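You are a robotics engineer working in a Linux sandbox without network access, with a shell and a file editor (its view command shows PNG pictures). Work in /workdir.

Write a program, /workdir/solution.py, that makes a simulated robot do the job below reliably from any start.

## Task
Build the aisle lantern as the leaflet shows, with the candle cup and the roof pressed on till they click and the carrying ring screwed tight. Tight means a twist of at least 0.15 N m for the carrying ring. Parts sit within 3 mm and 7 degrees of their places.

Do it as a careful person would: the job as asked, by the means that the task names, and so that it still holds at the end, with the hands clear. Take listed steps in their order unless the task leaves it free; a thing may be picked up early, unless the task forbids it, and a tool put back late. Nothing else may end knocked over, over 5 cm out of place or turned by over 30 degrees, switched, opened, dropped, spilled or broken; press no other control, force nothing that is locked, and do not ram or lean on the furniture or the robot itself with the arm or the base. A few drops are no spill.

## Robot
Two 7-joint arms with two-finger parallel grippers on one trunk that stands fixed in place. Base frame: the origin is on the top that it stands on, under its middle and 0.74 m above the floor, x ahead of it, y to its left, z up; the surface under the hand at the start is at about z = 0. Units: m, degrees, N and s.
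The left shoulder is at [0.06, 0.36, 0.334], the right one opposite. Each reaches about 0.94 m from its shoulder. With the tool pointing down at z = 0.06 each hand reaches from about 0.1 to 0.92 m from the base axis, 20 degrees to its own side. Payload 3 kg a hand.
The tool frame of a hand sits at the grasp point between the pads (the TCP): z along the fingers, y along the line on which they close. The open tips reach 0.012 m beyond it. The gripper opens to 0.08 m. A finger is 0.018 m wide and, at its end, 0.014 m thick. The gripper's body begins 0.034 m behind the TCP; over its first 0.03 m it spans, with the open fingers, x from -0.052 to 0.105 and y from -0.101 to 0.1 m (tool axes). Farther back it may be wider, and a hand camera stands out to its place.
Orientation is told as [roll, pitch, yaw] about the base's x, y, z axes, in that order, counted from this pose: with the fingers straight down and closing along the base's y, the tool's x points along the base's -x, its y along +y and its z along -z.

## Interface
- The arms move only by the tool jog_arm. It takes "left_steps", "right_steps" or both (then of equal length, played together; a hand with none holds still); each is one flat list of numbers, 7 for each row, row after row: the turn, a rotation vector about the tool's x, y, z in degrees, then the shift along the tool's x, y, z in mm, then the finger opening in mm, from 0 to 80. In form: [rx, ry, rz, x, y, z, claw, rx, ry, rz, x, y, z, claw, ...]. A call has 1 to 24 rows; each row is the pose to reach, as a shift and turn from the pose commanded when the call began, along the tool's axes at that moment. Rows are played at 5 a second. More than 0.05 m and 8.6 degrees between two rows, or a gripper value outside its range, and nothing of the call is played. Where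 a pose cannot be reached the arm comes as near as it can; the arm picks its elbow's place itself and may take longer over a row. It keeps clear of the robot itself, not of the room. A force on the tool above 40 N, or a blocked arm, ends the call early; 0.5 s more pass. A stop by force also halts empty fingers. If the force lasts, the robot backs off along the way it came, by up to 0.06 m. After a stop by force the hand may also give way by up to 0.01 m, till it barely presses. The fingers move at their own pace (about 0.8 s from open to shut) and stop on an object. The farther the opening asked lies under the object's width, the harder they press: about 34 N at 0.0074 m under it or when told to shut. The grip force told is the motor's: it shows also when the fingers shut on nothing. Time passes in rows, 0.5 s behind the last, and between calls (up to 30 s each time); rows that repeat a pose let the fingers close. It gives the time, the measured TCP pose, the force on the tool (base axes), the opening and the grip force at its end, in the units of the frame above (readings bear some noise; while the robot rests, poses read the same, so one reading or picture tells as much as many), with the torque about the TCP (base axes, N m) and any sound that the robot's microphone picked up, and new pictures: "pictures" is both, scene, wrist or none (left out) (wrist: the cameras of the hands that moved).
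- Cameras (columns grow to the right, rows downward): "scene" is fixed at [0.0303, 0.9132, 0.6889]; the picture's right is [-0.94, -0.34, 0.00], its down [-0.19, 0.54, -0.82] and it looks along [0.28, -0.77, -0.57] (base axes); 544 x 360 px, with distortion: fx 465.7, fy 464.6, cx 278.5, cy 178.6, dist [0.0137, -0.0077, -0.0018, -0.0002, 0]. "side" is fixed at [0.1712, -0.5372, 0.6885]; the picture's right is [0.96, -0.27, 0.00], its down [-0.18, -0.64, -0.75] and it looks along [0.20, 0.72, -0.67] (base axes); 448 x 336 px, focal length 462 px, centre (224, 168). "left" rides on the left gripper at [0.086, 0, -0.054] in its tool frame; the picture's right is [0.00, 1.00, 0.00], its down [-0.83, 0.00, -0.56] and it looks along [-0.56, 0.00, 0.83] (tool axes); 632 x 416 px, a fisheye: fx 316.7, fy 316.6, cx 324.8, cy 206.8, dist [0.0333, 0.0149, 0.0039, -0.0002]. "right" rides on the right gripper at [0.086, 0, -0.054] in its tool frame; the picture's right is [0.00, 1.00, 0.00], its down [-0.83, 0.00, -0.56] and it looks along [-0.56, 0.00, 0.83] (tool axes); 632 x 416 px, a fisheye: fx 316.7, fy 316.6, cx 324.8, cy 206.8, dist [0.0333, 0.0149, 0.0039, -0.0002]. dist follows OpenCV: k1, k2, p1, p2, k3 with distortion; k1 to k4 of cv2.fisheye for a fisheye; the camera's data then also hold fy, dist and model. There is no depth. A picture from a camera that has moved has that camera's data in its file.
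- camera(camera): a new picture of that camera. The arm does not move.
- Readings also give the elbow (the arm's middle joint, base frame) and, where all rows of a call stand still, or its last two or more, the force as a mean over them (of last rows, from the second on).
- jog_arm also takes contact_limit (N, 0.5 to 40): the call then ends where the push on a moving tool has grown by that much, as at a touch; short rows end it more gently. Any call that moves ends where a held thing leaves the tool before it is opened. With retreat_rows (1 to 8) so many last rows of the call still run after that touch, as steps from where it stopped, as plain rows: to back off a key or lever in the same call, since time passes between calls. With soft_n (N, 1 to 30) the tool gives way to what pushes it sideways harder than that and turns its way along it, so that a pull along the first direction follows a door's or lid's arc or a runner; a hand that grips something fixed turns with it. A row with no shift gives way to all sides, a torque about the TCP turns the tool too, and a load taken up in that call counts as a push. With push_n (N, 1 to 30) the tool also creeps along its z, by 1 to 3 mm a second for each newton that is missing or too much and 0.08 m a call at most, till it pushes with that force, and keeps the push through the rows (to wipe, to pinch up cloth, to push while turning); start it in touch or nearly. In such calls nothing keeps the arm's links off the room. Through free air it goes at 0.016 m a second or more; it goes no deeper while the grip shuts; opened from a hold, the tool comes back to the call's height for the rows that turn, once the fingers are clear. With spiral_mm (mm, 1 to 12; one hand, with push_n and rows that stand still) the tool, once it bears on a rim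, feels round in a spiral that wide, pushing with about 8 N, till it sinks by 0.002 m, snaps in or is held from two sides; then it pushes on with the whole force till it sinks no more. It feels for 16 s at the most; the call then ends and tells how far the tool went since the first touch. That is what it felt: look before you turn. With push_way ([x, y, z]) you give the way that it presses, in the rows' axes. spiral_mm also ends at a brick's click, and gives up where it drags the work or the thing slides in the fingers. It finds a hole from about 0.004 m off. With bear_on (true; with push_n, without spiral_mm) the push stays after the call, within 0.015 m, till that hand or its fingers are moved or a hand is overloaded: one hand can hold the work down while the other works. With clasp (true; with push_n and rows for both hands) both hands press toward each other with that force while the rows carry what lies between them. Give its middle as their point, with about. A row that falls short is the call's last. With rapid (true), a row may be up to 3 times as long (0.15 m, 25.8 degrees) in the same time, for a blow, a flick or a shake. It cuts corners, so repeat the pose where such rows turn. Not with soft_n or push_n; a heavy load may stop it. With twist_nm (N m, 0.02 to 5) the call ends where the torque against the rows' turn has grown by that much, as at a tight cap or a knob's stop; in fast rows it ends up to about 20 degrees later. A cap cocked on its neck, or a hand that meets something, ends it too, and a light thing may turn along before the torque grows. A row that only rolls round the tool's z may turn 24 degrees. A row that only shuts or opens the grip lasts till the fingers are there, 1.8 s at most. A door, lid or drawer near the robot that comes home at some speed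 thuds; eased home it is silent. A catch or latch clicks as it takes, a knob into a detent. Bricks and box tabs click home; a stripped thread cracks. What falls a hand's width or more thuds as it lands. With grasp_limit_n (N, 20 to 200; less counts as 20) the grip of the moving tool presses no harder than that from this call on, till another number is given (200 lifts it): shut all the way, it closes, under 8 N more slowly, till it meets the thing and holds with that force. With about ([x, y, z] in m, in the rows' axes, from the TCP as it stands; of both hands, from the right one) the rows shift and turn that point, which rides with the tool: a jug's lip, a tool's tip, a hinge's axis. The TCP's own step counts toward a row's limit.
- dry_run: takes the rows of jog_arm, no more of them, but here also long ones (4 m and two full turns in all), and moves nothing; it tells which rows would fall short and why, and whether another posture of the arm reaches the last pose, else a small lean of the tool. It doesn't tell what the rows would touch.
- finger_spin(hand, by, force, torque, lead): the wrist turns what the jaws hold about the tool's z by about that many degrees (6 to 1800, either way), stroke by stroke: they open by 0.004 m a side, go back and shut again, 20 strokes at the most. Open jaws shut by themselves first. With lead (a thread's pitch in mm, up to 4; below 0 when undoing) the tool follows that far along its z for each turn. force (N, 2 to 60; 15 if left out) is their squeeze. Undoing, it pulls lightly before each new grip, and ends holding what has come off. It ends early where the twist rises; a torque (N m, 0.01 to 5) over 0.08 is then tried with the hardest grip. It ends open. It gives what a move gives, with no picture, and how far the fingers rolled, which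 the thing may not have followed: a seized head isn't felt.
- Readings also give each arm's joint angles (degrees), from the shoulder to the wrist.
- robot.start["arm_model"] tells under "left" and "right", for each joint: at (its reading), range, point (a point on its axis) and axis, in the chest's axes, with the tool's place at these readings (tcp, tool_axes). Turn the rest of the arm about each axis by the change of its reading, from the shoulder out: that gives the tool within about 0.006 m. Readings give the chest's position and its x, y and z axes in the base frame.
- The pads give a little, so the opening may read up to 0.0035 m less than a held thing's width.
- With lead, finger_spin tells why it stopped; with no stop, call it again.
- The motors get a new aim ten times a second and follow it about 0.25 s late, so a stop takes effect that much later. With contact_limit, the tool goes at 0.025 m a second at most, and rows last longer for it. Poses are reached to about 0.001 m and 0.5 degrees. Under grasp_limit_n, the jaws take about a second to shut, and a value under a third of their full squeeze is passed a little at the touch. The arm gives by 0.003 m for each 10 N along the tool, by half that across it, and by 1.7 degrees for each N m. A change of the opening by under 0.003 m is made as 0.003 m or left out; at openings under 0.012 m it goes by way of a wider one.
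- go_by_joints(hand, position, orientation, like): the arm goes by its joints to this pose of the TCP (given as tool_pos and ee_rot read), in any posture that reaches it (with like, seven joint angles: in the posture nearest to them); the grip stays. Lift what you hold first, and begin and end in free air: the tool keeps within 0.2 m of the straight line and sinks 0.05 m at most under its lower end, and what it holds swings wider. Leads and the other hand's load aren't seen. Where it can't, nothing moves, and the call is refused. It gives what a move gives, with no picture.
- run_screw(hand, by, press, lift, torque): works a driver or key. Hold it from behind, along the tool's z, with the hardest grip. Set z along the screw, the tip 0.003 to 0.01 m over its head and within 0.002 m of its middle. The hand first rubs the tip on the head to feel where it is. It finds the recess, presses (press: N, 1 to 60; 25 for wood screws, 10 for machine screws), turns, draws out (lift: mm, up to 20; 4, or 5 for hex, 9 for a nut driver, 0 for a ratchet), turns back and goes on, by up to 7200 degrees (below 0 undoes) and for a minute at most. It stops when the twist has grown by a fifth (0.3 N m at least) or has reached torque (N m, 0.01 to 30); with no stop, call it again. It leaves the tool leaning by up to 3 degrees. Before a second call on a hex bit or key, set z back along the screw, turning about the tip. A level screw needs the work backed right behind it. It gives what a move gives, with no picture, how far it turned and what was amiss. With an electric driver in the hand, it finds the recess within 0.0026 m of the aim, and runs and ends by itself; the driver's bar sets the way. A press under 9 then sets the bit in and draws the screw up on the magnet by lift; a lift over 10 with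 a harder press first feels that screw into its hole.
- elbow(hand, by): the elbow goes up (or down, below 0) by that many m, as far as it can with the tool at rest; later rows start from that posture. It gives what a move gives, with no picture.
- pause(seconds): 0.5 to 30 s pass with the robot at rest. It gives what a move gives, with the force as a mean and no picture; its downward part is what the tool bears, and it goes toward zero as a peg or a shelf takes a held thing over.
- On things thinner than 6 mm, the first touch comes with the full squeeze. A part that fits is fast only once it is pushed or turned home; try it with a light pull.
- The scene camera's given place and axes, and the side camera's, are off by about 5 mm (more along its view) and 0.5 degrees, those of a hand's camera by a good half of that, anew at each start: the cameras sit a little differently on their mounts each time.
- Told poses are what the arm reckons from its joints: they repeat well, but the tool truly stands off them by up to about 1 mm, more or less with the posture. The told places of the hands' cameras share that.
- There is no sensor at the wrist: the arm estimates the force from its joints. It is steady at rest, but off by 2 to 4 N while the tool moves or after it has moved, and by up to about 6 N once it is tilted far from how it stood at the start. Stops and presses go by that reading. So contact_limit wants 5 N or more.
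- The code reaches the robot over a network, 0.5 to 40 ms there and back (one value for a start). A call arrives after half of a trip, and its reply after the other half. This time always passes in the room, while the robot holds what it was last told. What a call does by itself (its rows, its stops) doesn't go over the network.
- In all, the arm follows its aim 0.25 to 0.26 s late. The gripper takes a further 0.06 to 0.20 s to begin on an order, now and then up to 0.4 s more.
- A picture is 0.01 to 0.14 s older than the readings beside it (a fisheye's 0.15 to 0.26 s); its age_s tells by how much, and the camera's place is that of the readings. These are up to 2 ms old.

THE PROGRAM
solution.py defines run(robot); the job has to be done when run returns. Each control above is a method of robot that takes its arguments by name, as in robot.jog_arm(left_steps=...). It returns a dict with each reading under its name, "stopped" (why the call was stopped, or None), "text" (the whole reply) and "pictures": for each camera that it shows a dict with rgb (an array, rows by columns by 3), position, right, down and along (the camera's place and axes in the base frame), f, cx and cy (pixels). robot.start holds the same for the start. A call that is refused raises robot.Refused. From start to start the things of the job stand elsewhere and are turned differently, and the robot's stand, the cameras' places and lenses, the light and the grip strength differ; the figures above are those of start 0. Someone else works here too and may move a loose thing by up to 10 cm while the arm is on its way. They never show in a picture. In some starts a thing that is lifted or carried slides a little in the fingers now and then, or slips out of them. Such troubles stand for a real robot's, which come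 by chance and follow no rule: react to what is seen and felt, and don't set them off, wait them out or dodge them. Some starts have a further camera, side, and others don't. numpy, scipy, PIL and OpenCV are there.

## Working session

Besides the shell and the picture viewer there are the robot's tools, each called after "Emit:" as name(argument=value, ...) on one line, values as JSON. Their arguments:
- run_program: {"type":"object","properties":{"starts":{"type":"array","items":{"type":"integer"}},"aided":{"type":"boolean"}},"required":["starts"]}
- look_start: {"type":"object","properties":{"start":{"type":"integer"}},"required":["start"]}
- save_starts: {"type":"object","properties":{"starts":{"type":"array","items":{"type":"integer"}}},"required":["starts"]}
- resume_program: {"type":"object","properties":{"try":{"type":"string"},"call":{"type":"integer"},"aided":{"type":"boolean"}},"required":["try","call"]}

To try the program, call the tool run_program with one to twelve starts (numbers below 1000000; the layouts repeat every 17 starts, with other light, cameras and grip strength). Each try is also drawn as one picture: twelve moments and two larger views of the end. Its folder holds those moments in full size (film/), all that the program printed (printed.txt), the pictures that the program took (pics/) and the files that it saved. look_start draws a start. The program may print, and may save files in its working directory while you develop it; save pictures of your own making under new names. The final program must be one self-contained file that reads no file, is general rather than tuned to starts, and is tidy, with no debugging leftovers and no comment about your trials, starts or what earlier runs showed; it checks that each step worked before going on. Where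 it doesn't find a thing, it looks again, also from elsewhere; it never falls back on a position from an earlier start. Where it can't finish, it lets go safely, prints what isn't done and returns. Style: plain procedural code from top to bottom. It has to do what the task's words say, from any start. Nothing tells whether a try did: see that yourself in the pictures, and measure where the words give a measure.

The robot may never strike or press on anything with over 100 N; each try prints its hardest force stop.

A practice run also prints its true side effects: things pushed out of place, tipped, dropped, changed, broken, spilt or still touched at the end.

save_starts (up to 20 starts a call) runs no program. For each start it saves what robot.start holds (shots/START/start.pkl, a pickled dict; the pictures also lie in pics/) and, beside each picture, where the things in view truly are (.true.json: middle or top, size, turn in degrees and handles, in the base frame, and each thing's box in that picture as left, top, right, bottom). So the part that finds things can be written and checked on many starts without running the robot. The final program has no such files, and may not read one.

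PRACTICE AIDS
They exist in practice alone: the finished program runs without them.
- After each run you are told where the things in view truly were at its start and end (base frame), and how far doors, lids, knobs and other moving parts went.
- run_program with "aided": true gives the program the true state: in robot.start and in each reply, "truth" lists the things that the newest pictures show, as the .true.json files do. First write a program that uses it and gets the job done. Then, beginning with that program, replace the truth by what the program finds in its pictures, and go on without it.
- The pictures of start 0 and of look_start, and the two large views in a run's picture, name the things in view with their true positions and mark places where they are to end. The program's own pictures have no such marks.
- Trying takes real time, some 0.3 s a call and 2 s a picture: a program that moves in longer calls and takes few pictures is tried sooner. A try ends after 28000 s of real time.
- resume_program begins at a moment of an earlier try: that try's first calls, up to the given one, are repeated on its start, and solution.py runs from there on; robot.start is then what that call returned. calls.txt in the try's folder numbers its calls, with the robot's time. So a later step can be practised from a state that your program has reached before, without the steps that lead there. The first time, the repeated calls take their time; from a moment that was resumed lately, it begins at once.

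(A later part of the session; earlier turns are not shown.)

```bash
cd /workdir; cat src/p4_arms.py
```

```text
# ---------------------------------------------------------------- the arms and the room around them

# Boxes in the tool frame (mm): body, its thicker back, rear box, camera, flange and the knob on it.
HAND_BOXES = np.array([(-23, 23, -102, 102, -70, -34), (-32, 32, -102, 102, -126, -70), (-52, -23, -18, 18, -79, -41),
                       (23, 105, -16, 16, -92, -38), (-44, 44, -44, 44, -160, -100),
                       (-72, -20, -72, 72, -160, -100)]) / 1000
# Balls (x, y, z, radius) round the mast between the arms.
MAST = np.array([(0, 0, 0.02, 0.052), (0.033, 0, 0.09, 0.04), (-0.06, 0, 0.09, 0.04)]
                + [(-0.01, 0, z, 0.028) for z in np.arange(0.06, 1.2, 0.025)])


def read_arm(start, hand):
    """The arm's joints in the base frame, and balls (link, place, radius) that cover its links."""
    model = start["arm_model"][hand]
    chest, axes = np.array(start["chest position"]), np.array(start["chest axes"])
    points, directions = np.array(model["point"]) @ axes + chest, unit(np.array(model["axis"]) @ axes)
    tool = np.eye(4)
    tool[:3, :3] = Rotation.from_matrix((np.array(model["tool_axes"]) @ axes).T).as_matrix()
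    tool[:3, 3] = np.array(model["tcp"]) @ axes + chest
    shoulder, upper, elbow, wrist = points[1], points[2], points[3], points[5]
    forearm = directions[4] * np.sign(directions[4] @ (wrist - elbow))
    bulge = directions[5] * np.sign(directions[0, 2])  # One arm is the mirror image of the other.
    balls = [(0, (*shoulder[:2], z), 0.075) for z in (0.02, 0.08, 0.14, 0.2, 0.26)]
    balls += [(0, (*shoulder[:2], 0), 0.1)]
    balls += [(1, shoulder + side * 0.06 * directions[1], 0.072) for side in (-1, 0, 1)]
    balls += [(2, shoulder + part * (upper - shoulder), 0.068) for part in (0.25, 0.5, 0.75)]
    balls += [(3, elbow + side * 0.05 * directions[3], 0.066) for side in (-1, 1)]
    balls += [(4, wrist - back * forearm, 0.062) for back in (0.36, 0.29, 0.22)]
    balls += [(5, wrist - back * forearm + out * bulge, radius)
              for back, out, radius in ((0.15, 0.06, 0.045), (0.08, 0.075, 0.045), (0, 0.075, 0.056), (0, 0, 0.056))]
    balls += [(6, carried(tool, np.array([0, 0, -back])), 0.052) for back in (0.18, 0.24)]
    balls += [(7, carried(tool, np.array(place)), radius) for place, radius in (
        ((0, 0, -0.11), 0.065), ((0, 0.065, -0.08), 0.055), ((0, -0.065, -0.08), 0.055), ((0.075, 0, -0.065), 0.04),
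        ((0, 0.025, -0.015), 0.035), ((0, -0.025, -0.015), 0.035))]
    links, places, radii = (np.array(column) for column in zip(*balls))
    low, high = np.array(model["range"], float).T
    high[3] -= 4  # With the elbow folded all the way, the forearm meets the shoulder.
    return SimpleNamespace(at=np.array(model["at"]), low=low, high=high, points=points, axes=directions, tool=tool,
                           links=links, places=places, radii=radii)


def link_motions(arm, postures):
    """How each link has moved from where the arm's model shows it: postures x 8 x 4 x 4."""
    turns = np.radians(postures - arm.at)[:, :, None] * arm.axes
    steps = np.tile(np.eye(4), (len(postures), 8, 1, 1))
    steps[:, 1:, :3, :3] = Rotation.from_rotvec(turns.reshape(-1, 3)).as_matrix().reshape(-1, 7, 3, 3)
    steps[:, 1:, :3, 3] = arm.points - np.einsum("njab,jb->nja", steps[:, 1:, :3, :3], arm.points)
    for link in range(2, 8):
        steps[:, link] = steps[:, link - 1] @ steps[:, link]
    return steps


def tool_poses(arm, postures):
    return link_motions(arm, postures)[:, 7] @ arm.tool


def ball_places(arm, motions):
    motions = motions[:, arm.links]
    return np.einsum("nkab,kb->nka", motions[..., :3, :3], arm.places) + motions[..., :3, 3]


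def solve(arm, poses, postures):
    """Postures that reach the poses, found from the given ones, and whether they do."""
    for _ in range(40):
        motions = link_motions(arm, postures)
        tools = motions[:, 7] @ arm.tool
        spin = Rotation.from_matrix(poses[:, :3, :3] @ tools[:, :3, :3].transpose(0, 2, 1)).as_rotvec()
        error = np.hstack([poses[:, :3, 3] - tools[:, :3, 3], 0.3 * spin])
        size = np.linalg.norm(error, axis=1)
        if size.max() < 1e-4:
            break
        axes = np.einsum("njab,jb->nja", motions[:, :7, :3, :3], arm.axes)
        points = np.einsum("njab,jb->nja", motions[:, :7, :3, :3], arm.points) + motions[:, :7, :3, 3]
        effect = np.dstack([np.cross(axes, tools[:, None, :3, 3] - points), 0.3 * axes])
        error *= np.minimum(1, 0.1 / (size + 1e-9))[:, None]
        free = np.ones(postures.shape + (1,))
        for _ in range(2):
            gain = np.linalg.solve((effect * free).transpose(0, 2, 1) @ effect + 4e-4 * np.eye(6), error[:, :, None])
            wanted = postures + np.degrees(effect * free @ gain)[:, :, 0]
            free[(wanted < arm.low + 3) | (wanted > arm.high - 3)] = 1e-3
        postures = np.clip(wanted, arm.low + 3, arm.high - 3)
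    return postures, size < 1e-3


def plain_postures(arm, poses, swing=0):
    """Rough postures for the poses: the elbow up or swung aside, the wrist not flipped."""
    wrists = poses[:, :3, 3] - 0.21 * poses[:, :3, 2] - arm.points[1]
    side = np.sign(arm.axes[0, 2])
    far = np.clip((np.hypot(wrists[:, 0], wrists[:, 1]) - 0.3) / 0.45, 0, 1)[:, None]
    postures = (1 - far) * np.array([0, 0, 0, 155, 0, 25, 0]) + far * np.array([0, 50, 0, 65, 0, 65, 0])
    postures[:, 0] = side * (heading(wrists.T) - swing)
    postures[:, 2] = side * swing
    rest = tool_poses(arm, postures)[:, :3, :3].transpose(0, 2, 1) @ poses[:, :3, :3]
    roll = np.degrees(np.arctan2(rest[:, 1, 0] - rest[:, 0, 1], rest[:, 0, 0] + rest[:, 1, 1]))
    middle = (arm.low[6] + arm.high[6]) / 2
    postures[:, 6] = (roll * np.sign(arm.axes[6] @ arm.tool[:3, 2]) - middle + 180) % 360 - 180 + middle
    return np.clip(postures, arm.low + 3, arm.high - 3)


def strain(arm, postures):
    """Grows as joints come near their limits, the elbow straightens or swings aside, or the wrist twists."""
    room = np.minimum(postures - arm.low, arm.high - postures)
    return (np.sum(np.maximum(0, 1 - room / [20, 20, 20, 14, 20, 20, 25]) ** 2, axis=-1)
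            + np.maximum(0, (48 - postures[..., 3]) / 20) ** 2 + (postures[..., 4] / 120) ** 2
            + np.prod(np.sin(np.radians(postures[..., 1:3])), axis=-1) ** 2)


def tool_of(job, hand):
    return shift(*job.now[hand + "_tool_pos"]) @ turn("xyz", job.now[hand + "_ee_rot"]) @ DOWN


def posture_of(job, hand):
    return np.array(job.now[hand + "_joint angles"])


def load_box(load):
    """The box in the tool frame that a held thing fills."""
    points = carried(load.in_tool, shape_of(load.name).shell)
    return np.column_stack([points.min(axis=0), points.max(axis=0)]).ravel()


def surroundings(job, hand, skip=(), other_posture=None):
    """Balls (x, y, z, radius) for the things, the mast and the other arm. Without a posture for that arm,
    only the part counts that it cannot turn away."""
    held = [load.name for load in job.held.values()]
    shells = [carried(pose, shape_of(name).shell) for name, pose in job.things.items()
              if name not in held and name not in skip]
    other = job.arms[OTHER[hand]]
    posture = posture_of(job, OTHER[hand]) if other_posture is None else other_posture
    balls = np.column_stack([ball_places(other, link_motions(other, posture[None]))[0], other.radii + 0.02])
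    if other_posture is None:
        balls = balls[np.linalg.norm(balls[:, :2] - other.points[0, :2], axis=1) < 0.02]
        balls = balls[balls[:, 2] < other.points[1, 2] + 0.01]
    return np.vstack([np.column_stack([shell, np.zeros(len(shell))]) for shell in shells] + [MAST, balls])


def clearance(job, hand, postures, around, opening=0.08, load=None):
    """For each posture, the least gap between the arm, with what it holds, and everything else."""
    arm = job.arms[hand]
    half = opening / 2
    fingers = [(-0.01, 0.01, side * half, side * (half + width), back, front) for side in (-1, 1)
               for width, back, front in ((0.015, -0.007, 0.012), (0.021, -0.015, -0.007), (0.028, -0.034, -0.015))]
    boxes = np.vstack([HAND_BOXES, fingers] + ([] if load is None else [load])).reshape(-1, 3, 2)
    middles, halves = boxes.mean(axis=2), np.abs(np.diff(boxes, axis=2)[:, :, 0]) / 2
    signs = np.array(list(itertools.product((-1, 1), repeat=3)))
    corners = (middles[:, None] + halves[:, None] * signs).reshape(-1, 3)
    motions = link_motions(arm, postures)
    outer, inner = (arm.links >= 3) & (arm.links <= 6), arm.links <= 2
    gaps = []
    for tool, balls in zip(motions[:, 7] @ arm.tool, ball_places(arm, motions)):
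        own = np.column_stack([balls[inner], arm.radii[inner]])
        points = np.vstack([around, own])
        local = (points[:, :3] - tool[:3, 3]) @ tool[:3, :3]
        near = np.all(np.abs(local) < 0.2 + points[:, 3:], axis=1)
        beyond = np.maximum(np.abs(local[near, None] - middles) - halves, 0)
        placed = carried(tool, corners)
        gaps.append(min(
            np.min(np.linalg.norm(beyond, axis=2) - points[near, 3:], initial=0.1),
            np.min(cdist(balls[outer], around[:, :3]) - around[:, 3] - arm.radii[outer, None]),
            np.min(cdist(balls[arm.links == 6], own[:, :3]) - own[:, 3] - arm.radii[arm.links == 6, None]),
            np.min(job.wall[3] - balls[outer] @ job.wall[:3] - arm.radii[outer]),
            np.min(job.wall[3] - placed @ job.wall[:3]),
            np.min(balls[outer, 2] - arm.radii[outer]), np.min(placed[:8 * len(HAND_BOXES), 2])))
    return np.array(gaps)


# ---------------------------------------------------------------- moving


def jog(job, hand, rows, **options):
    """Plays rows of (step, opening), with steps as difference() gives them. Returns False if it was stopped."""
    flat = [float(value) for step, opening in rows
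            for value in (*np.degrees(step[3:]), *(step[:3] * 1000), opening * 1000)]
    job.now = job.robot.jog_arm(**{hand + "_steps": flat}, **options)
    job.opening[hand] = rows[-1][1]
    job.aim[hand] = nudged(job.aim[hand], rows[-1][0])
    if job.now["stopped"] or "push_n" in options or not arrived(job, hand, job.aim[hand]):
        job.aim[hand] = tool_of(job, hand)
    take_note(job)
    return not job.now["stopped"]


def arrived(job, hand, pose):
    error = difference(tool_of(job, hand), pose)
    return np.linalg.norm(error[:3]) < 0.003 and np.linalg.norm(error[3:]) < 0.02


def lose(job, name, how):
    """Breaks off the step so that a thing is sought anew."""
    if name in job.rack:
        job.rack.remove(name)
    job.fallen = name
    raise Trouble(f"the {name} {how}")


def take_note(job):
    """Notes whether a snap fit was heard to shut or to pop open. Raises Trouble if a hand has lost its load."""
    for sound in re.findall("snap|click|pop", " ".join(re.findall("heard:.*", job.now["text"]))):
        job.clicked, job.popped = sound != "pop", sound == "pop"
    if "left the tool" in (job.now["stopped"] or ""):
        job.now = {**job.robot.pause(seconds=1.5), "stopped": job.now["stopped"]}
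    for hand, load in list(job.held.items()):
        if job.now[hand + "_grip_width"] < min(0.004, load.width / 2):
            del job.held[hand]
            job.things[load.name] = tool_of(job, hand) @ load.in_tool
            lose(job, load.name, "slipped out of the fingers")


def pass_through(job, hand, poses, **options):
    """Takes the tool through some poses, a row for each. Returns False if it was stopped on the way."""
    return jog(job, hand, [(difference(job.aim[hand], pose), job.opening[hand]) for pose in poses], **options)


def move(job, hand, pose, speed=0.2, **options):
    """Takes the tool to a pose in a straight line. Returns False if it was stopped on the way."""
    first = job.aim[hand]
    step = difference(first, pose)
    count = int(max(np.linalg.norm(step[:3]) * 5 / speed, np.degrees(np.linalg.norm(step[3:])) / 7)) + 1
    poses = [nudged(first, step * part) for part in np.minimum(np.arange(1, count + 2) / count, 1)]
    for start in range(0, len(poses), 24):
        rows = poses[start:start + 24]
        if not pass_through(job, hand, rows, **options) or distance(job.aim[hand], rows[-1]) > 0.008:
            return False
    return True


def move_freely(job, hand, pose, speed=0.2):
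    """A straight move through free air that has to arrive."""
    if not any(move(job, hand, pose, speed) and arrived(job, hand, pose) for _ in range(2)):
        raise Trouble(f"the {hand} hand fell short of its aim")


def rise(job, hand, height):
    """Takes the tool straight up to that height, if it is lower."""
    tool = job.aim[hand]
    if tool[2, 3] < height - 0.003:
        move(job, hand, shift(z=height - tool[2, 3]) @ tool, 0.1)


def set_opening(job, hand, opening, **options):
    jog(job, hand, [(np.zeros(6), opening)], **options)


def swing(job, hand, posture, pose=None):
    """Goes by the joints to a posture, in stretches short enough to keep near the straight line."""
    arm = job.arms[hand]
    first = posture_of(job, hand)
    count = int(np.max(np.abs(posture - first) / [45, 45, 60, 60, 90, 90, 360])) + 1
    for stretch in range(1, count + 1):
        like = first + (posture - first) * stretch / count
        aim = pose if stretch == count and pose is not None else tool_poses(arm, like[None])[0]
        angles = Rotation.from_matrix((aim @ DOWN)[:3, :3]).as_euler("xyz", degrees=True)
        try:
            job.now = job.robot.go_by_joints(hand=hand, position=aim[:3, 3].tolist(), orientation=angles.tolist(),
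                                             like=like.tolist())
        except job.robot.Refused as refusal:
            raise NoWay(f"the {hand} arm has no way there: {refusal}") from None
        job.aim[hand] = aim if arrived(job, hand, aim) else tool_of(job, hand)
        take_note(job)
        if job.now["stopped"]:
            raise Trouble(f"the {hand} arm was stopped on its way")


def find_way(job, hand, goal):
    """Postures to pass through so that the arm keeps clear of everything, or None."""
    arm = job.arms[hand]
    ends = np.array([posture_of(job, hand), goal])
    around = surroundings(job, hand, other_posture=posture_of(job, OTHER[hand]))
    load = load_box(job.held[hand]) if hand in job.held else None
    opening = job.now[hand + "_grip_width"]
    lifted = np.array([shift(z=rise) @ pose for rise in (0.06, 0.14, 0.24) for pose in tool_poses(arm, ends)])
    above, reached = solve(arm, lifted, np.tile(ends, (3, 1)))
    folded = [np.r_[end[0] + end[2], bend, 0, elbow, 0, wrist, end[6]] for end in (*ends, ends.mean(axis=0))
              for bend, elbow, wrist in ((-25, 135, 70), (-30, 110, 100), (-20, 70, 130))]
    stops = np.vstack([ends, above[reached], folded])
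    scatter = np.random.default_rng(0).normal(size=(6, *stops.shape)) * [25, 10, 10, 15, 15, 20, 25]
    strays = np.clip(stops + scatter, arm.low + 5, arm.high - 5).reshape(-1, 7)
    stops = np.vstack([stops, strays[clearance(job, hand, strays, around, opening, load) > 0.02]])
    end_gaps = clearance(job, hand, ends, around, opening, load)
    costs = cdist(stops * [1, 1, 1, 0.8, 0.4, 0.4, 0.2], stops * [1, 1, 1, 0.8, 0.4, 0.4, 0.2]) + 15
    checked = np.zeros(costs.shape, bool)
    for trial in itertools.count():
        # Stretches are checked only once they lie on the cheapest way; a narrow gap makes them dearer.
        toward_goal = dijkstra(np.where(checked | (trial < 600), costs, np.inf), indices=1, return_predecessors=True)[1]
        if toward_goal[0] < 0:
            return None
        way = [0]
        while way[-1] != 1:
            way.append(toward_goal[way[-1]])
        unchecked = [(a, b) for a, b in zip(way, way[1:]) if not checked[a, b]]
        if not unchecked:
            return stops[way[1:]]
        a, b = unchecked[trial % len(unchecked)]
        path = np.linspace(stops[a], stops[b], int(costs[a, b] / 3) + 2)
        travelled = cdist(tool_poses(arm, path)[:, :3, 3], tool_poses(arm, ends)[:, :3, 3])
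        gaps = clearance(job, hand, path, around, opening, load)
        gap = np.min(gaps[gaps < np.min(end_gaps - 0.004 + 0.15 * travelled, axis=1)], initial=0.05)
        costs[a, b] = costs[b, a] = costs[a, b] + 4 / gap - 80 if gap > 0.01 else np.inf
        checked[a, b] = checked[b, a] = True


def follow(job, hand, posture, pose=None):
    """Takes the arm to a posture. One that it does not get to stays on the list of those to avoid."""
    job.failed[hand].append(posture)
    way = find_way(job, hand, posture)
    if way is None:
        raise NoWay(f"no clear way for the {hand} arm")
    for stop in way[:-1]:
        swing(job, hand, stop)
    swing(job, hand, way[-1], pose)
    job.failed[hand].pop()


def failures_near(job, hand, postures):
    """For each posture, how often the arm has failed in one like it; with the wrist rolled elsewhere, that counts half."""
    return sum((np.abs(postures - failed)[:, :joints].max(axis=1) < 25) / 2 for failed in job.failed[hand] for joints in (6, 7))


def park(job, hand, others_postures):
    """Stands the arm up over its shoulder, turned so that it is clear of the other arm in those postures."""
    now = posture_of(job, hand)
    postures = np.array([(angle, -15, 0, 45, 0, 150, now[6]) for angle in range(-90, 91, 15)], float)
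    gaps = clearance(job, hand, postures, surroundings(job, hand))
    for index, posture in enumerate(postures):
        around = surroundings(job, OTHER[hand], job.things, posture)
        gaps[index] = min(gaps[index], clearance(job, OTHER[hand], others_postures, around).min())
    effort = np.abs(postures[:, 0] - now[0]) / 20000 + 0.02 * failures_near(job, hand, postures)
    goal = postures[np.argmax(np.minimum(gaps, 0.05) - effort)]
    if np.max(np.abs(goal - now)) > 10:
        follow(job, hand, goal)


def travel(job, hand, pose, postures):
    """Takes the tool to a pose in the first of the postures, with the other arm clear of them all."""
    park(job, OTHER[hand], np.vstack([postures, posture_of(job, hand)]))
    follow(job, hand, postures[0], pose)


def postures_for(job, hand, poses):
    """For each swing of the elbow and each pose, a posture that reaches it and its strain (infinite if none does)."""
    arm = job.arms[hand]
    swings = np.array([0, 50, -50] + [90, -90] * job.cramped)
    postures, reached = solve(arm, np.tile(poses, (len(swings), 1, 1)),
                              np.vstack([plain_postures(arm, poses, angle) for angle in swings]))
    costs = np.where(reached, strain(arm, postures), np.inf).reshape(len(swings), -1)
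    return postures.reshape(len(swings), -1, 7), costs + np.abs(swings)[:, None] / 200


def easiest_postures(job, hand, poses):
    postures, costs = postures_for(job, hand, poses)
    best = np.argmin(costs, axis=0), np.arange(len(poses))
    return postures[best], costs[best]
```

```bash
cd /workdir; cat src/p8_job.py
```

```text
# ---------------------------------------------------------------- building the lantern

# For each part: the height of its foot when it is seated, and how far above that it first meets the lantern.
SEATS = {"cup": (0.018, 0.007), "candle": (0.051, 0.0145), "pane": (0.018, 0.124), "roof": (0.135, 0.007),
         "hood": (0.203, 0.023), "ring": (0.219, 0.007)}


def seats_for(job, name):
    """The poses in the frame at which a part can go."""
    if name == "ring":
        return [shift(z=SEATS[name][0]) @ turn("z", angle) for angle in range(0, 360, 30)]
    if name in PANES:
        return [inverse(job.things["frame"]) @ groove for groove in vacant(job, "frame", GROOVES)]
    return [shift(z=SEATS[name][0])]


def height_of_load(job, hand):
    return (tool_of(job, hand) @ job.held[hand].in_tool)[2, 3]


def push(job, hand, force):
    """Presses straight down with that force."""
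    down = (-tool_of(job, hand)[2, :3]).tolist()
    jog(job, hand, [(np.zeros(6), job.opening[hand])] * 12, push_n=force, push_way=down)


def ease(job, hand):
    """Lets the arm's spring relax until the tool barely presses."""
    excess = job.now[hand + "_ft_force"][2] - 3
    if excess > 1:
        move(job, hand, shift(z=0.0003 * excess) @ job.aim[hand])
        job.aim[hand] = tool_of(job, hand)


def enter_grooves(job, hand, seat):
    """Dips one corner of the pane into its groove and draws it up to that groove's floor, so that the other
    corner clears its post. Returns the seat, or None if the pane met something."""
    away = -np.sign((job.things["frame"] @ seat)[:3, 0] @ job.aim[hand][:3, 0])
    steps = ([(-1.5, -7, 3.5)] * 3 + [(-1.5, depth, 3.5) for depth in (-5, -3, -1.5, -0.5, 0.5)]
             + [(along, 0.5, 3.5) for along in (-1.5, -0.5, 0.5, 1, 1)]
             + [(1, depth, 3.5) for depth in (1.5, 2.5, 3.5, 4.5)] + [(0.7, 6, 2.5), (0.4, 8, 1.2), (0, 10, 0), (0, 12, 0)])
    spots = [seat @ shift(away * along / 1000, 0, SEATS["pane"][1] - depth / 1000) @ turn("y", away * tilt)
             for along, depth, tilt in steps]
    tools = [tool_for(job, hand, "frame", spot) for spot in spots]
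    return seat if pass_through(job, hand, tools, contact_limit=7) else None


def feel_in(job, hand, seat):
    """Lowers the part slowly past where it meets the lantern, and a little aside each time it lands on a rim.
    Returns the seat as it was felt, or None."""
    entry = SEATS[job.held[hand].name][1]
    along, across = (job.aim[hand][:3, :2].T @ job.things["frame"][:3, :3])[:, :2]
    for x, y in ((0, 0), (1, 0), (-1, 0), (0, 1), (0, -1), (1.3, 1.3), (-1.3, -1.3), (-1.3, 1.3), (1.3, -1.3)):
        felt = shift(*(x * along + y * across) / 1000) @ seat
        move(job, hand, tool_for(job, hand, "frame", felt, entry + 0.004), contact_limit=9)
        if move(job, hand, tool_for(job, hand, "frame", felt, entry - 0.004), 0.008, contact_limit=7):
            return felt
    return None


def lower(job, hand, seat):
    """Lowers the part in the hand from just over its seat. Returns whether it went down into it."""
    kind = kind_of(job.held[hand].name)
    height, entry = SEATS[kind]
    felt = (enter_grooves if kind == "pane" else feel_in)(job, hand, seat)
    if felt is None:
        return False
    for limit in (7, 9):
        if height + 0.0025 < height_of_load(job, hand) < height + entry - 0.002:
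            move(job, hand, tool_for(job, hand, "frame", felt, -0.0005), contact_limit=limit)
    return height_of_load(job, hand) < height + 0.0035


def is_seated(job, hand, seat):
    """Looks whether the part in the hand sits at its seat."""
    look_for(job, hand, "frame")
    error = difference(job.things["frame"] @ seat, tool_of(job, hand) @ job.held[hand].in_tool)
    return np.linalg.norm(error[:3]) < 0.004 and np.degrees(np.linalg.norm(error[3:5])) < 5


def insert(job, hand):
    """Sets the part in the hand into its seat, and keeps hold of it. Returns the seat."""
    load = job.held[hand]
    for _ in range(6):
        goals = [job.things["frame"] @ seat for seat in seats_for(job, load.name)]
        plan = best_reach(job, hand, load.name, alike(load.name, goals), inverse(load.in_tool), height_over(goals[0]))
        if plan is None:
            put_down(job, hand, free_places(job, load.name))
            raise Trouble(f"the {load.name} cannot be set in with this grip")
        seat = inverse(job.things["frame"]) @ plan.pose
        job.clicked = False
        if close_in(job, plan, "frame", seat, SEATS[kind_of(load.name)][1] + 0.008):
            if lower(job, hand, seat) and (job.clicked or is_seated(job, hand, seat)):
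                return seat
            rise(job, hand, plan.tool[2, 3] + plan.height)
    raise Trouble(f"the {load.name} does not go in")


def press_home(job, hand, forces):
    """Presses the part in the hand down, harder each time, until it clicks."""
    for force in forces:
        if not job.clicked:
            push(job, hand, force)
    if not job.clicked:
        raise Trouble(f"the {job.held[hand].name} did not click")


def install(job, name):
    """Fetches a part and sets it into the lantern."""
    hand = fetch(job, name, seats_for(job, name))
    seat = insert(job, hand)
    if name in ("cup", "roof") or job.popped and name not in PANES:
        press_home(job, hand, (28, 30, 30) if name in ("roof", "hood") else (22, 27, 30))
    ease(job, hand)
    release(job, hand)
    job.things[name] = job.things["frame"] @ seat
    job.lantern.append(name)
    job.failed, job.cramped = {hand: [] for hand in HANDS}, False
    rise(job, hand, job.aim[hand][2, 3] + height_over(seat))


def sight_ring(job, taker, ring):
    """Finds the ring in the other hand; it may have swung between the fingers and rolled round its own axis."""
    view, giver = take_view(job, taker), OTHER[taker]
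    blockers = view.blockers + [(hand_shape(job.held[giver].width), tool_of(job, giver))]
    guesses = [tool_of(job, giver) @ turn("y", swung) @ inverse(tool_of(job, giver)) @ ring @ turn("z", roll)
               for swung in (0, -6, 6, -13, 13) for roll in (0, -20, 20, -40, 40, -65, 65)]
    seen, match = best_fit(view, SHAPES["ring"], guesses, ring, (0.0015, 0.0015, 0.001, 0.03, 0.03, 0.2), blockers)
    return seen if match > 0.3 else ring


def hand_over(job, giver):
    """Passes the ring to the other hand, which takes it by the loop with the nut pointing away."""
    taker = OTHER[giver]
    plan = plan_hand_over(job, giver)
    if plan is None:
        put_down(job, giver, free_places(job, "ring"))
        raise Trouble("the ring cannot be handed over with this grip")
    set_opening(job, taker, GRIPPED["loop"][2])
    travel(job, giver, plan.offer, plan.giving[None])
    follow(job, taker, plan.waiting)
    ring = tool_of(job, giver) @ job.held[giver].in_tool
    for stand_off in (0.045, 0.025):
        ring = sight_ring(job, taker, ring)
        move_freely(job, taker, ring @ plan.grip @ shift(z=-stand_off))
    taken = (move(job, taker, ring @ plan.grip, contact_limit=8)
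             and grasp(job, taker, "ring", inverse(plan.grip), GRIPPED["loop"]))
    if taken:
        release(job, giver)
    move(job, taker, ring @ plan.grip @ shift(z=-0.12), 0.1)
    if not taken:
        raise Trouble("the other hand missed the ring")


def twist(job, hand, angle, sink, rows, **options):
    """Sinks the tool that far, so that it bears on the lantern, and turns it. Returns the angle that it turned."""
    before = tool_of(job, hand)
    jog(job, hand, [(np.r_[0, 0, sink, 0, 0, np.radians(part)], 0) for part in np.linspace(0, angle, rows)], **options)
    return (heading(before[:3, 0]) - heading(tool_of(job, hand)[:3, 0]) + 30) % 360 - 30


def let_go_of_ring(job, hand):
    """Opens the fingers. Returns the torque with which the ring held against them until then."""
    torque = job.now[hand + "_ft_torque"][2]
    job.held[hand].opening = 0.06
    release(job, hand)
    job.aim[hand] = tool_of(job, hand)
    return torque - job.now[hand + "_ft_torque"][2]


def grip_loop(job, hand, foot):
    """Grips the loop of the ring on the stud, with the tool's roll as it is."""
    yaw = heading(-tool_of(job, hand)[:3, 0])
    move(job, hand, shift(*job.things["roof"][:2, 3], foot) @ turn("z", yaw) @ LOOP_GRIP, contact_limit=8)
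    if not grasp(job, hand, "ring", inverse(LOOP_GRIP), GRIPPED["loop"]):
        raise Trouble("the fingers missed the ring's loop")


def reach_loop(job):
    """Has a hand stand open over the ring on the stud. Returns the hand and the wrist rolls that it can turn through."""
    ring = job.things["ring"]
    for hand in sorted(HANDS, key=lambda hand: distance(job.aim[hand], ring)):
        postures = plan_screwing(job, hand)
        if postures is not None and distance(job.aim[hand], ring @ LOOP_GRIP) < 0.01:
            return hand, postures[:, 6]
        plan = best_reach(job, hand, "ring", np.array([ring, ring @ turn("z", 180)]), LOOP_GRIP, 0.08)
        if postures is not None and plan:
            set_opening(job, hand, 0.06)
            travel(job, hand, shift(z=0.08) @ plan.tool, plan.postures)
            return hand, postures[:, 6]
    raise Trouble("no hand can get at the ring's loop")


def screw_down(job):
    """Turns the ring on the stud by half turns until it is tight."""
    hand, roll = reach_loop(job)
    way = np.sign(roll[-1] - roll[0])
    sink = 0.0015
    for _ in range(16):
        if (posture_of(job, hand)[6] - roll[0]) * way > 180:
            jog(job, hand, [(np.radians([0, 0, 0, 0, 0, -22.5 * min(row, 8)]), 0.06) for row in range(1, 10)])
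        moved = look_for(job, hand, "roof")
        if np.isinf(moved):
            raise Trouble("the lantern has moved")
        if moved > 0.006:
            # The lantern turns along with the ring unless it is pressed harder on the table.
            sink = 0.0035
        grip_loop(job, hand, max(0.215, 0.219 - 0.00125 * job.screwed / 360))
        if job.popped:
            push(job, hand, 28)
            ease(job, hand)
        job.screwed += twist(job, hand, min(180, (roll[-1] - posture_of(job, hand)[6]) * way), sink, 24, twist_nm=0.45)
        if job.now["stopped"]:
            job.screwed += twist(job, hand, 5, sink, 6)
        if let_go_of_ring(job, hand) > 0.3 and job.screwed > 800:
            rise(job, hand, 0.36)
            return
    raise Trouble("the ring does not get tight")


def set_ring_on(job):
    """Fetches the ring, takes it by its loop and sets it on the stud."""
    givers = [OTHER[hand] for hand in HANDS if plan_screwing(job, hand) is not None]
    hand = fetch(job, "ring", [], givers)
    if job.held[hand].width > 0.015:
        hand_over(job, hand)
        hand = OTHER[hand]
    insert(job, hand)
    ease(job, hand)
    let_go_of_ring(job, hand)
    job.lantern.append("ring")


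def make_room(job):
    """Slides the frame away from the arms' feet if the hands lack room there."""
    for _ in range(4):
        goal = roomier_place(job)
        if goal is None:
            return
        slide_frame(job, goal)


def keep_in_reach(job, name, before):
    """Moves a part, or else the frame while that can still be done, if the lantern would hem the part in once the
    parts that come before it are on."""
    for _ in range(4):
        later = imagined(job, set(PANES) - {name},
                         **{part: job.things["frame"] @ shift(z=SEATS[part][0]) for part in before})
        effort_later = effort_to_grip(later, name)
        if effort_later < 2.6:
            return
        effort, goal = effort_to_grip(job, name), roomier_place(job, name)
        if effort < (effort_later - 1 if goal is None else 2):
            move_aside(job, name, handy_places(later, name, [], HANDS))
        elif goal is not None:
            slide_frame(job, goal)
        else:
            return


def begin(robot):
    start = robot.start
    job = SimpleNamespace(robot=robot, now=start, arms={hand: read_arm(start, hand) for hand in HANDS}, things={},
                          held={}, opening={hand: 0.08 for hand in HANDS}, failed={hand: [] for hand in HANDS},
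                          lantern=["frame"], rack=["block"], clicked=False, popped=False, screwed=0,
                          cramped=False, fallen=None, dropped=set())
    job.aim = {hand: tool_of(job, hand) for hand in HANDS}
    views = {name: read_view(picture) for name, picture in start["pictures"].items()}
    job.mounts = {hand: inverse(tool_of(job, hand)) @ views[hand].camera for hand in HANDS}
    job.table, job.wall = find_table(views.values())
    return job


def find_fallen(job, name):
    """Finds a thing that has slipped out of the fingers."""
    if name in PANES:
        find_pane(job, name)
        return
    pose, frame = job.things[name], job.things["frame"]
    over_seat = np.linalg.norm(pose[:2, 3] - frame[:2, 3]) < 0.01
    job.things[name] = shift(*pose[:2, 3], over_seat * SEATS[name][0]) @ turn("z", heading(pose[:3, 0]))
    job.dropped.add(name)
    find_again(job, name)


def clear_hands(job):
    """Takes the hands up, with the fingers open unless they hold a loose part."""
    for hand in HANDS:
        if hand in job.held and job.held[hand].name in job.lantern:
            release(job, hand)
        if hand not in job.held:
            set_opening(job, hand, max(job.opening[hand], 0.03))
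        rise(job, hand, 0.31)


def do_step(job, step):
    if job.fallen:
        find_fallen(job, job.fallen)
        job.fallen = None
    if step == "survey":
        for hand in HANDS:
            rise(job, hand, 0.4)
        first_survey(job)
    elif step == "frame":
        make_room(job)
    elif step == "ring":
        set_ring_on(job)
    elif step == "screwing":
        screw_down(job)
    elif step == "clearing":
        for name in (*PANES, "roof"):
            keep_in_reach(job, name, [])
        keep_in_reach(job, "ring", ["roof", "hood"])
        keep_in_reach(job, "hood", ["roof"])
    elif step in PANES:
        # The panes are all alike. One that has fallen flat waits until the others are out of its way.
        loose = sorted((name for name in PANES if name not in job.lantern), key=lambda name: lies_flat(name, job.things[name]))
        if len(loose) >= len(PANES) - PANES.index(step):
            install(job, loose[0])
    elif step not in job.lantern:
        install(job, step)


def persist(job, step):
    """Tries a step until it works, ten times and a quarter of an hour at the most. Returns whether it did."""
    deadline = job.now["time_s"] + 900
    for attempt in itertools.takewhile(lambda _: job.now["time_s"] < deadline, range(10)):
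        try:
            if attempt:
                clear_hands(job)
            do_step(job, step)
            return True
        except (Trouble, job.robot.Refused) as trouble:
            print(f"{step}: {trouble}")
    return False


def let_go_safely(job):
    """Puts down what the hands hold, if need be on what lies under them, and takes them up."""
    for hand in HANDS:
        with suppress(Trouble, job.robot.Refused):
            clear_hands(job)
            if hand in job.held:
                put_down(job, hand, free_places(job, job.held[hand].name))
        with suppress(Trouble, job.robot.Refused):
            if hand in job.held:
                move(job, hand, shift(z=-job.aim[hand][2, 3]) @ job.aim[hand], contact_limit=6)
                release(job, hand)
            clear_hands(job)


def run(robot):
    job = begin(robot)
    steps = ["survey", "frame", "cup", "candle", "clearing", *PANES, "roof", "hood", "ring", "screwing"]
    for index, step in enumerate(steps):
        if not persist(job, step):
            let_go_safely(job)
            print("Not done:", ", ".join(steps[index:]))
            return
    print("Not done: the roof has come unclicked" if job.popped else "The lantern is built.")
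```

```bash
cd /workdir; cat src/p6_plan.py
```

```text
# ---------------------------------------------------------------- choosing grips

LIFT = 0.14
# For each thing: the least and the greatest width at which the fingers may find it, and their opening before.
GRIPPED = {"frame": (0.005, 0.017, 0.034), "cup": (0.0415, 0.0475, 0.062), "candle": (0.0325, 0.0385, 0.054),
           "pane": (0.001, 0.006, 0.022), "roof": (0.0326, 0.0386, 0.056), "hood": (0.0505, 0.0565, 0.072),
           "ring": (0.0235, 0.0295, 0.068), "loop": (0.0025, 0.0085, 0.024)}
# The grip on the ring's loop for screwing, in the ring's frame.
LOOP_GRIP = shift(z=0.047) @ DOWN
# A flat pane is gripped with its head tipped up by this much; the hand first stands this far off that grip.
TIPPED_UP, STAND_OFF = turn("x", -45), shift(0, -0.055, 0.032)


def opening_for(name, pose):
    return 0.076 if lies(pose) and name != "ring" else GRIPPED[kind_of(name)][2]


def footing(pose):
    """The pose of a thing that stands. For one that lies, a level pose under its foot end, however it is rolled."""
    if not lies(pose):
        return pose
    return shift(*carried(pose, np.array([0, 0, 0.0056]))[:2]) @ turn("z", heading(pose[:3, 2]))


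def pitched(height, pitch):
    """The tool at that height over the table, or as much higher as keeps its tips off it. A pitch raises the camera."""
    tips = 0.012 * np.cos(np.radians(pitch)) + 0.009 * abs(np.sin(np.radians(pitch)))
    return shift(z=max(height, tips + 0.002)) @ turn("y", pitch) @ DOWN


def grips_for(job, name, pose, goals, for_building):
    """Pairs of effort and tool pose in the thing's own frame, the plainest first."""
    kind = kind_of(name)
    if kind == "frame" and "roof" in job.lantern:
        grips = [(0, np.array([shift(z=0.229) @ turn("z", yaw) @ DOWN for yaw in range(0, 360, 30)]))]
    elif kind == "frame":
        # Pushed by a post at its back, the frame digs its front edge into the table.
        ahead = unit(carried(inverse(pose), goals[0][:3, 3]))
        grips = [(0.8 - ahead @ post[:3, 3] / 0.07, shift(z=0.124) @ post @ turn("z", yaw) @ DOWN)
                 for post in (turn("z", corner) @ shift(0.052, 0.052) for corner in QUARTERS) for yaw in QUARTERS
                 if ahead @ post[:3, 3] > -0.01]
    elif kind == "ring" and for_building:
        # The other hand needs the side of the loop free, so the camera is turned or raised from there.
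        grips = [(pitch / 30, inverse(pose) @ footing(pose) @ turn("z", yaw) @ pitched(0.0155, pitch))
                 for yaw, pitch in ((0, 0), (180, 30), (180, 45))]
    elif lies_flat(name, pose):
        grips = [(abs(pitch) / 30, np.array([STAND_OFF @ TIPPED_UP @ turn("z", side) @ pitched(0.119, pitch) for side in (0, 180)]))
                 for pitch in (0, 15, -15)]
    elif lies(pose) and for_building:
        grips = []
    elif lies(pose) and goals and not lies(goals[0]):
        # Only a steeply slanted hand stays off the table both while the thing lies and once it is stood up.
        grips = [(0, shift(-0.001, 0, 0.04) @ turn("yz", (66, 180)) @ DOWN), (0, shift(-0.005, 0, 0.043) @ turn("y", -38) @ DOWN)]
    elif lies(pose) or kind == "ring":
        # From aslant the closing fingers turn the thing to suit themselves. Steep pitches need some height.
        thick, middle = (carried(pose, np.array([0, 0, z])) for z in
                         {"ring": (0.0065, 0.026), "candle": (0.025, 0.025), "cup": (0.036, 0.024)}[kind])
        pitches = {0: 0.0155, 15: 0, -18: 0, 30: 0, 42: 0, 52: 0.024, -30: 0.027, 60: 0.0325}
        grips = [(abs(pitch) / 40 + effort, np.array([
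            inverse(pose) @ shift(*place[:2]) @ turn("z", heading(pose[:3, 2]) + side + yaw) @ pitched(max(place[2], least), pitch)
            for side in (0, 180) for yaw in yaws])) for pitch, least in pitches.items() if least < thick[2] + 0.011
            for effort, place, yaws in ((0, thick, (0, -15, 15)), (0.6, thick, (-45, -30, 30, 45)), (1.2, middle, (60, 75, 90, 105, 120)))]
    else:
        height = {"cup": 0.038, "candle": 0.036, "pane": 0.114, "roof": 0.063, "hood": 0.013}[kind]
        pitches = (0,) if for_building and kind in ("cup", "candle", "roof") else (0, 15, -18, 30, -30, 42, 52, 62)
        grips = [(max(pitch / 30, -pitch / 20) + abs(aside) * 40, shift(aside) @ pitched(height, pitch))
                 for pitch in pitches for aside in ((0, 0.02, -0.02) if kind == "pane" else (0,))]
    return sorted(grips, key=lambda grip: grip[0])


def alike(name, poses):
    """All the poses in which a thing looks as it does in one of these."""
    period = 360 if name == "frame" else PERIODS.get(kind_of(name), 15)
    return np.array([pose @ turn("z", angle) for pose in poses for angle in range(0, 360, 360 if lies(pose) else period)])


def height_over(goal):
    """From how far up a thing is lowered to a goal, so that it clears the frame's posts."""
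    return max(0.08, 0.16 - goal[2, 3])


def best_reach(job, hand, name, poses, grip, height):
    """The easiest of the thing's poses at which to hold it in that grip, coming down from that height, or None."""
    postures, costs = postures_for(job, hand, poses @ grip)
    usable = costs < 2.5
    if not usable.any():
        return None
    poses, tools = (np.broadcast_to(each, usable.shape + (4, 4))[usable] for each in (poses, poses @ grip))
    postures, costs = postures[usable], costs[usable]
    paths = [postures]
    for part in (0.5, 1):
        postures, reached = solve(job.arms[hand], shift(z=part * height) @ tools, postures)
        costs = np.where(reached, np.maximum(costs, strain(job.arms[hand], postures)), np.inf)
        paths.insert(0, postures)
    costs += np.abs(postures - posture_of(job, hand)).mean(axis=1) / 500 + failures_near(job, hand, postures)
    costs += (np.abs(np.diff(paths, axis=0)).max(axis=(0, 2)) / 20 - 1.5).clip(0)  # The elbow should not have to swing round.
    around = surroundings(job, hand, job.lantern if name == "frame" else [name])
    best = None
    for index in np.argsort(costs):
        if costs[index] >= (best.cost if best else 2.5):
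            break
        path = np.array(paths)[:, index]
        gap = clearance(job, hand, path, around, opening_for(name, poses[index])).min()
        cost = costs[index] + 0.01 / np.clip(gap, 1e-4, 0.03) - 1 / 3
        if gap > 0.006 and cost < (best.cost if best else np.inf):
            best = SimpleNamespace(hand=hand, cost=cost, pose=poses[index], tool=tools[index], postures=path,
                                   height=height)
    return best


def plan_grip(job, name, pose, goals, hands=HANDS, for_building=True):
    """The easiest way to grip a thing at that pose with which it can also be put at one of the goals, or None."""
    best = None
    for (effort, grip), hand in itertools.product(grips_for(job, name, pose, goals, for_building), hands):
        if best and best.cost < effort + 0.15:
            break
        plan = best_reach(job, hand, name, alike(name, [pose]), grip, LIFT)
        if plan and goals:
            arrival = best_reach(job, hand, name, alike(name, goals), inverse(plan.pose) @ plan.tool, height_over(goals[0]))
            plan.cost += arrival.cost if arrival else np.inf
        if plan and plan.cost + effort < (best.cost if best else np.inf):
            best = plan
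            best.cost += effort
            best.for_building = for_building
    return best


def free_places(job, name):
    """Poses at which a thing can be put aside, the roomiest first."""
    if kind_of(name) == "pane":
        return vacant(job, "block", SLOTS)
    pose, size = job.things[name], shape_of(name).high
    places = grid_of((0.4, 0.05), (0.2, 0.4), 0.02)
    room = cKDTree(footprints(job, [name])).query(places)[0] - (size[2] if lies(pose) else 1.42 * size[0])
    room = np.minimum(room, np.min(-places @ job.table[:, :2].T - job.table[:, 2], axis=1) - 0.12)
    merit = np.minimum(room, 0.08) - 0.15 * np.linalg.norm(places - (0.38, 0), axis=1)
    chosen = []
    for index in np.argsort(-merit):
        if room[index] > 0.02 and all(np.linalg.norm(places[index] - other) > 0.07 for other in chosen):
            chosen.append(places[index])
    upright = [shift(*place) for place in chosen[:8] if name != "ring"]
    rest = turn("z", -heading(pose[:3, 2])) @ shift(*-pose[:2, 3]) @ pose
    return upright + [shift(*place) @ turn("z", yaw) @ rest for place in chosen[:5] for yaw in QUARTERS if lies(pose)]


def handy_places(job, name, goals, hands):
    """Yields the free places from which a thing can be taken to one of the goals, the awkward ones last."""
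    awkward = []
    for spot in free_places(job, name):
        if lies(spot) and name != "ring":
            plan = plan_grip(job, name, spot, [footing(spot)], for_building=False)
        else:
            plan = plan_grip(job, name, spot, goals, hands)
        if plan and plan.cost < 1.2:
            yield spot
        elif plan:
            awkward.append((plan.cost, spot))
    for _, spot in sorted(awkward, key=lambda pair: pair[0]):
        yield spot


def roomier_place(job, hemmed=None):
    """The pose to slide the frame to, away from the arms, the mast and a thing that it hems in, or None."""
    frame = job.things["frame"]
    steps = grid_of(np.zeros(2), 0.15, 0.006)
    places = frame[:2, 3] + steps
    posts = np.array([arm.points[0, :2] for arm in job.arms.values()] + [(0, 0)])
    lack = np.max(np.array([0.275, 0.275, 0.25]) - cdist(places, posts), axis=1).clip(0)
    if hemmed:
        lack += (0.3 - np.linalg.norm(places - job.things[hemmed][:2, 3], axis=1)).clip(0) / 2
    here = np.argmin(np.linalg.norm(steps, axis=1))
    others = np.vstack([carried(inverse(frame) @ pose, form.shell) for form, pose in standing(job, job.lantern)])
    tree = cKDTree(others[:, :2])
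    gaps = np.min([tree.query(part * steps @ frame[:2, :2], p=np.inf)[0] for part in np.linspace(0, 1, 12)], axis=0)
    free = gaps > min(0.08, gaps[here] - 0.001)
    best = np.argmin(np.where(free, 5 * lack + np.linalg.norm(steps, axis=1), np.inf))
    return shift(*steps[best]) @ frame if lack[here] - lack[best] > 0.012 else None


def imagined(job, gone, **placed):
    """The job as it would stand with some things gone and some at other poses."""
    things = {name: pose for name, pose in job.things.items() if name not in gone}
    return SimpleNamespace(**{**vars(job), "things": {**things, **placed}})


def effort_to_grip(job, name):
    plan = plan_grip(job, name, job.things[name], [], for_building=False)
    return plan.cost if plan else 10


def out_of_reach(job, name):
    """Breaks off the step, and allows wider swings of the elbows from now on."""
    job.cramped = True
    raise Trouble(f"the hands cannot get at the {name}")


def blocker_of(job, hemmed):
    """The loose neighbour whose absence would help most to grip the last of the hemmed things, and where it can go."""
    name = hemmed[-1]
    apart = {other: distance(pose, job.things[name]) for other, pose in job.things.items()}
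    places = {other: [spot for spot in free_places(job, other) if distance(spot, job.things[name]) > apart[other] + 0.04]
              for other in ("cup", "candle", "roof", "hood", "ring") if other not in job.lantern + hemmed}
    if ("roof" in job.lantern or not set(job.lantern) & set(PANES)) and roomier_place(job, name) is not None:
        places["frame"] = [roomier_place(job, name)]
    near = [other for other in places if places[other] and apart[other] < 0.25]
    if not near:
        out_of_reach(job, name)
    blocker = min(near, key=lambda other: effort_to_grip(imagined(job, group_of(job, other)), name) + apart[other])
    return blocker, places[blocker]


def pressing(pane):
    """The upright tool with its tips a little over the foot end of a flat pane."""
    return shift(*carried(pane, np.array([0, 0, 0.02]))) @ shift(z=0.026) @ turn("z", heading(pane[:3, 2])) @ DOWN


def plan_drag(job, name, perch):
    """The easiest way to press on a flat pane and drag it to a perch without running into anything, or None."""
    pane, plans = job.things[name], []
    for hand, roll in itertools.product(HANDS, (0, 180)):
        first, last = (pressing(pose) @ turn("z", roll) for pose in (pane, perch))
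        plan = best_reach(job, hand, name, pane[None], inverse(pane) @ first, LIFT)
        if plan is None:
            continue
        path = plan.postures[-1:]
        for part in np.linspace(0.1, 1, 10):
            posture, reached = solve(job.arms[hand], nudged(first, part * difference(first, last))[None], path[-1:])
            plan.cost += strain(job.arms[hand], posture[0]) / 10 if reached[0] else np.inf
            path = np.vstack([path, posture])
        swept = load_box(SimpleNamespace(name=name, in_tool=inverse(last) @ shift(z=0.012) @ perch))
        if plan.cost < 5 and clearance(job, hand, path[2:], surroundings(job, hand, [name]), load=swept).min() > 0.006:
            plan.perch, plan.last = perch, last
            plans.append(plan)
    return min(plans, key=lambda plan: plan.cost, default=None)


def plan_screwing(job, hand):
    """Postures with the tool upright over the stud, the wrist rolled from one end of its range to the other in the
    way that tightens, or None if the hand has no room for that."""
    arm = job.arms[hand]
    plan = best_reach(job, hand, "ring", alike("hood", [job.things["frame"]]), shift(z=0.215) @ LOOP_GRIP, 0.08)
    if plan is None or plan.cost > 1.5:
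        return None
    postures = np.repeat(plan.postures[-1:], 31, axis=0)
    postures[:, 6] = np.linspace(arm.low[6] + 12, arm.high[6] - 12, 31)[::int(np.sign(arm.axes[6] @ arm.tool[:3, 2]))]
    return postures if clearance(job, hand, postures, surroundings(job, hand, ["ring"])).min() > 0.003 else None


def plan_hand_over(job, giver):
    """The easiest postures for the giver to hold the ring out and for the taker to stand off from its loop."""
    taker = OTHER[giver]
    side = 1 if taker == "left" else -1
    toward_giver = -job.held[giver].in_tool[2, :3]
    rings = np.array([shift(x, -0.03 * side, z) @ turn("zxz", (90 - heading(toward_giver), tilt, 90 + 90 * side + yaw))
                      for x in (0.36, 0.44) for z in (0.34, 0.42) for yaw in (-25, 0, 25) for tilt in (45, 65, 85)])
    offers = rings @ inverse(job.held[giver].in_tool)
    giving, effort = easiest_postures(job, giver, offers)
    gaps = clearance(job, giver, giving, surroundings(job, giver))
    best = None
    for grip in (LOOP_GRIP, turn("z", 180) @ LOOP_GRIP):
        if grip[:2, 0] @ unit(toward_giver[:2]) > 0.3:
            continue
        taking, costs = easiest_postures(job, taker, rings @ grip)
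        waiting, reached = solve(job.arms[taker], rings @ grip @ shift(z=-0.12), taking)
        costs = np.where(reached, effort + np.maximum(costs, strain(job.arms[taker], waiting)), np.inf)
        for index in np.argsort(costs)[:12]:
            gap = clearance(job, taker, waiting[index, None], surroundings(job, taker, other_posture=giving[index]), 0.024)
            cost = costs[index] + 0.01 / np.clip(min(gap[0], gaps[index]), 1e-4, 0.04)
            if cost < (best.cost if best else 5):
                best = SimpleNamespace(cost=cost, grip=grip, offer=offers[index], giving=giving[index],
                                       waiting=waiting[index])
    return best
```

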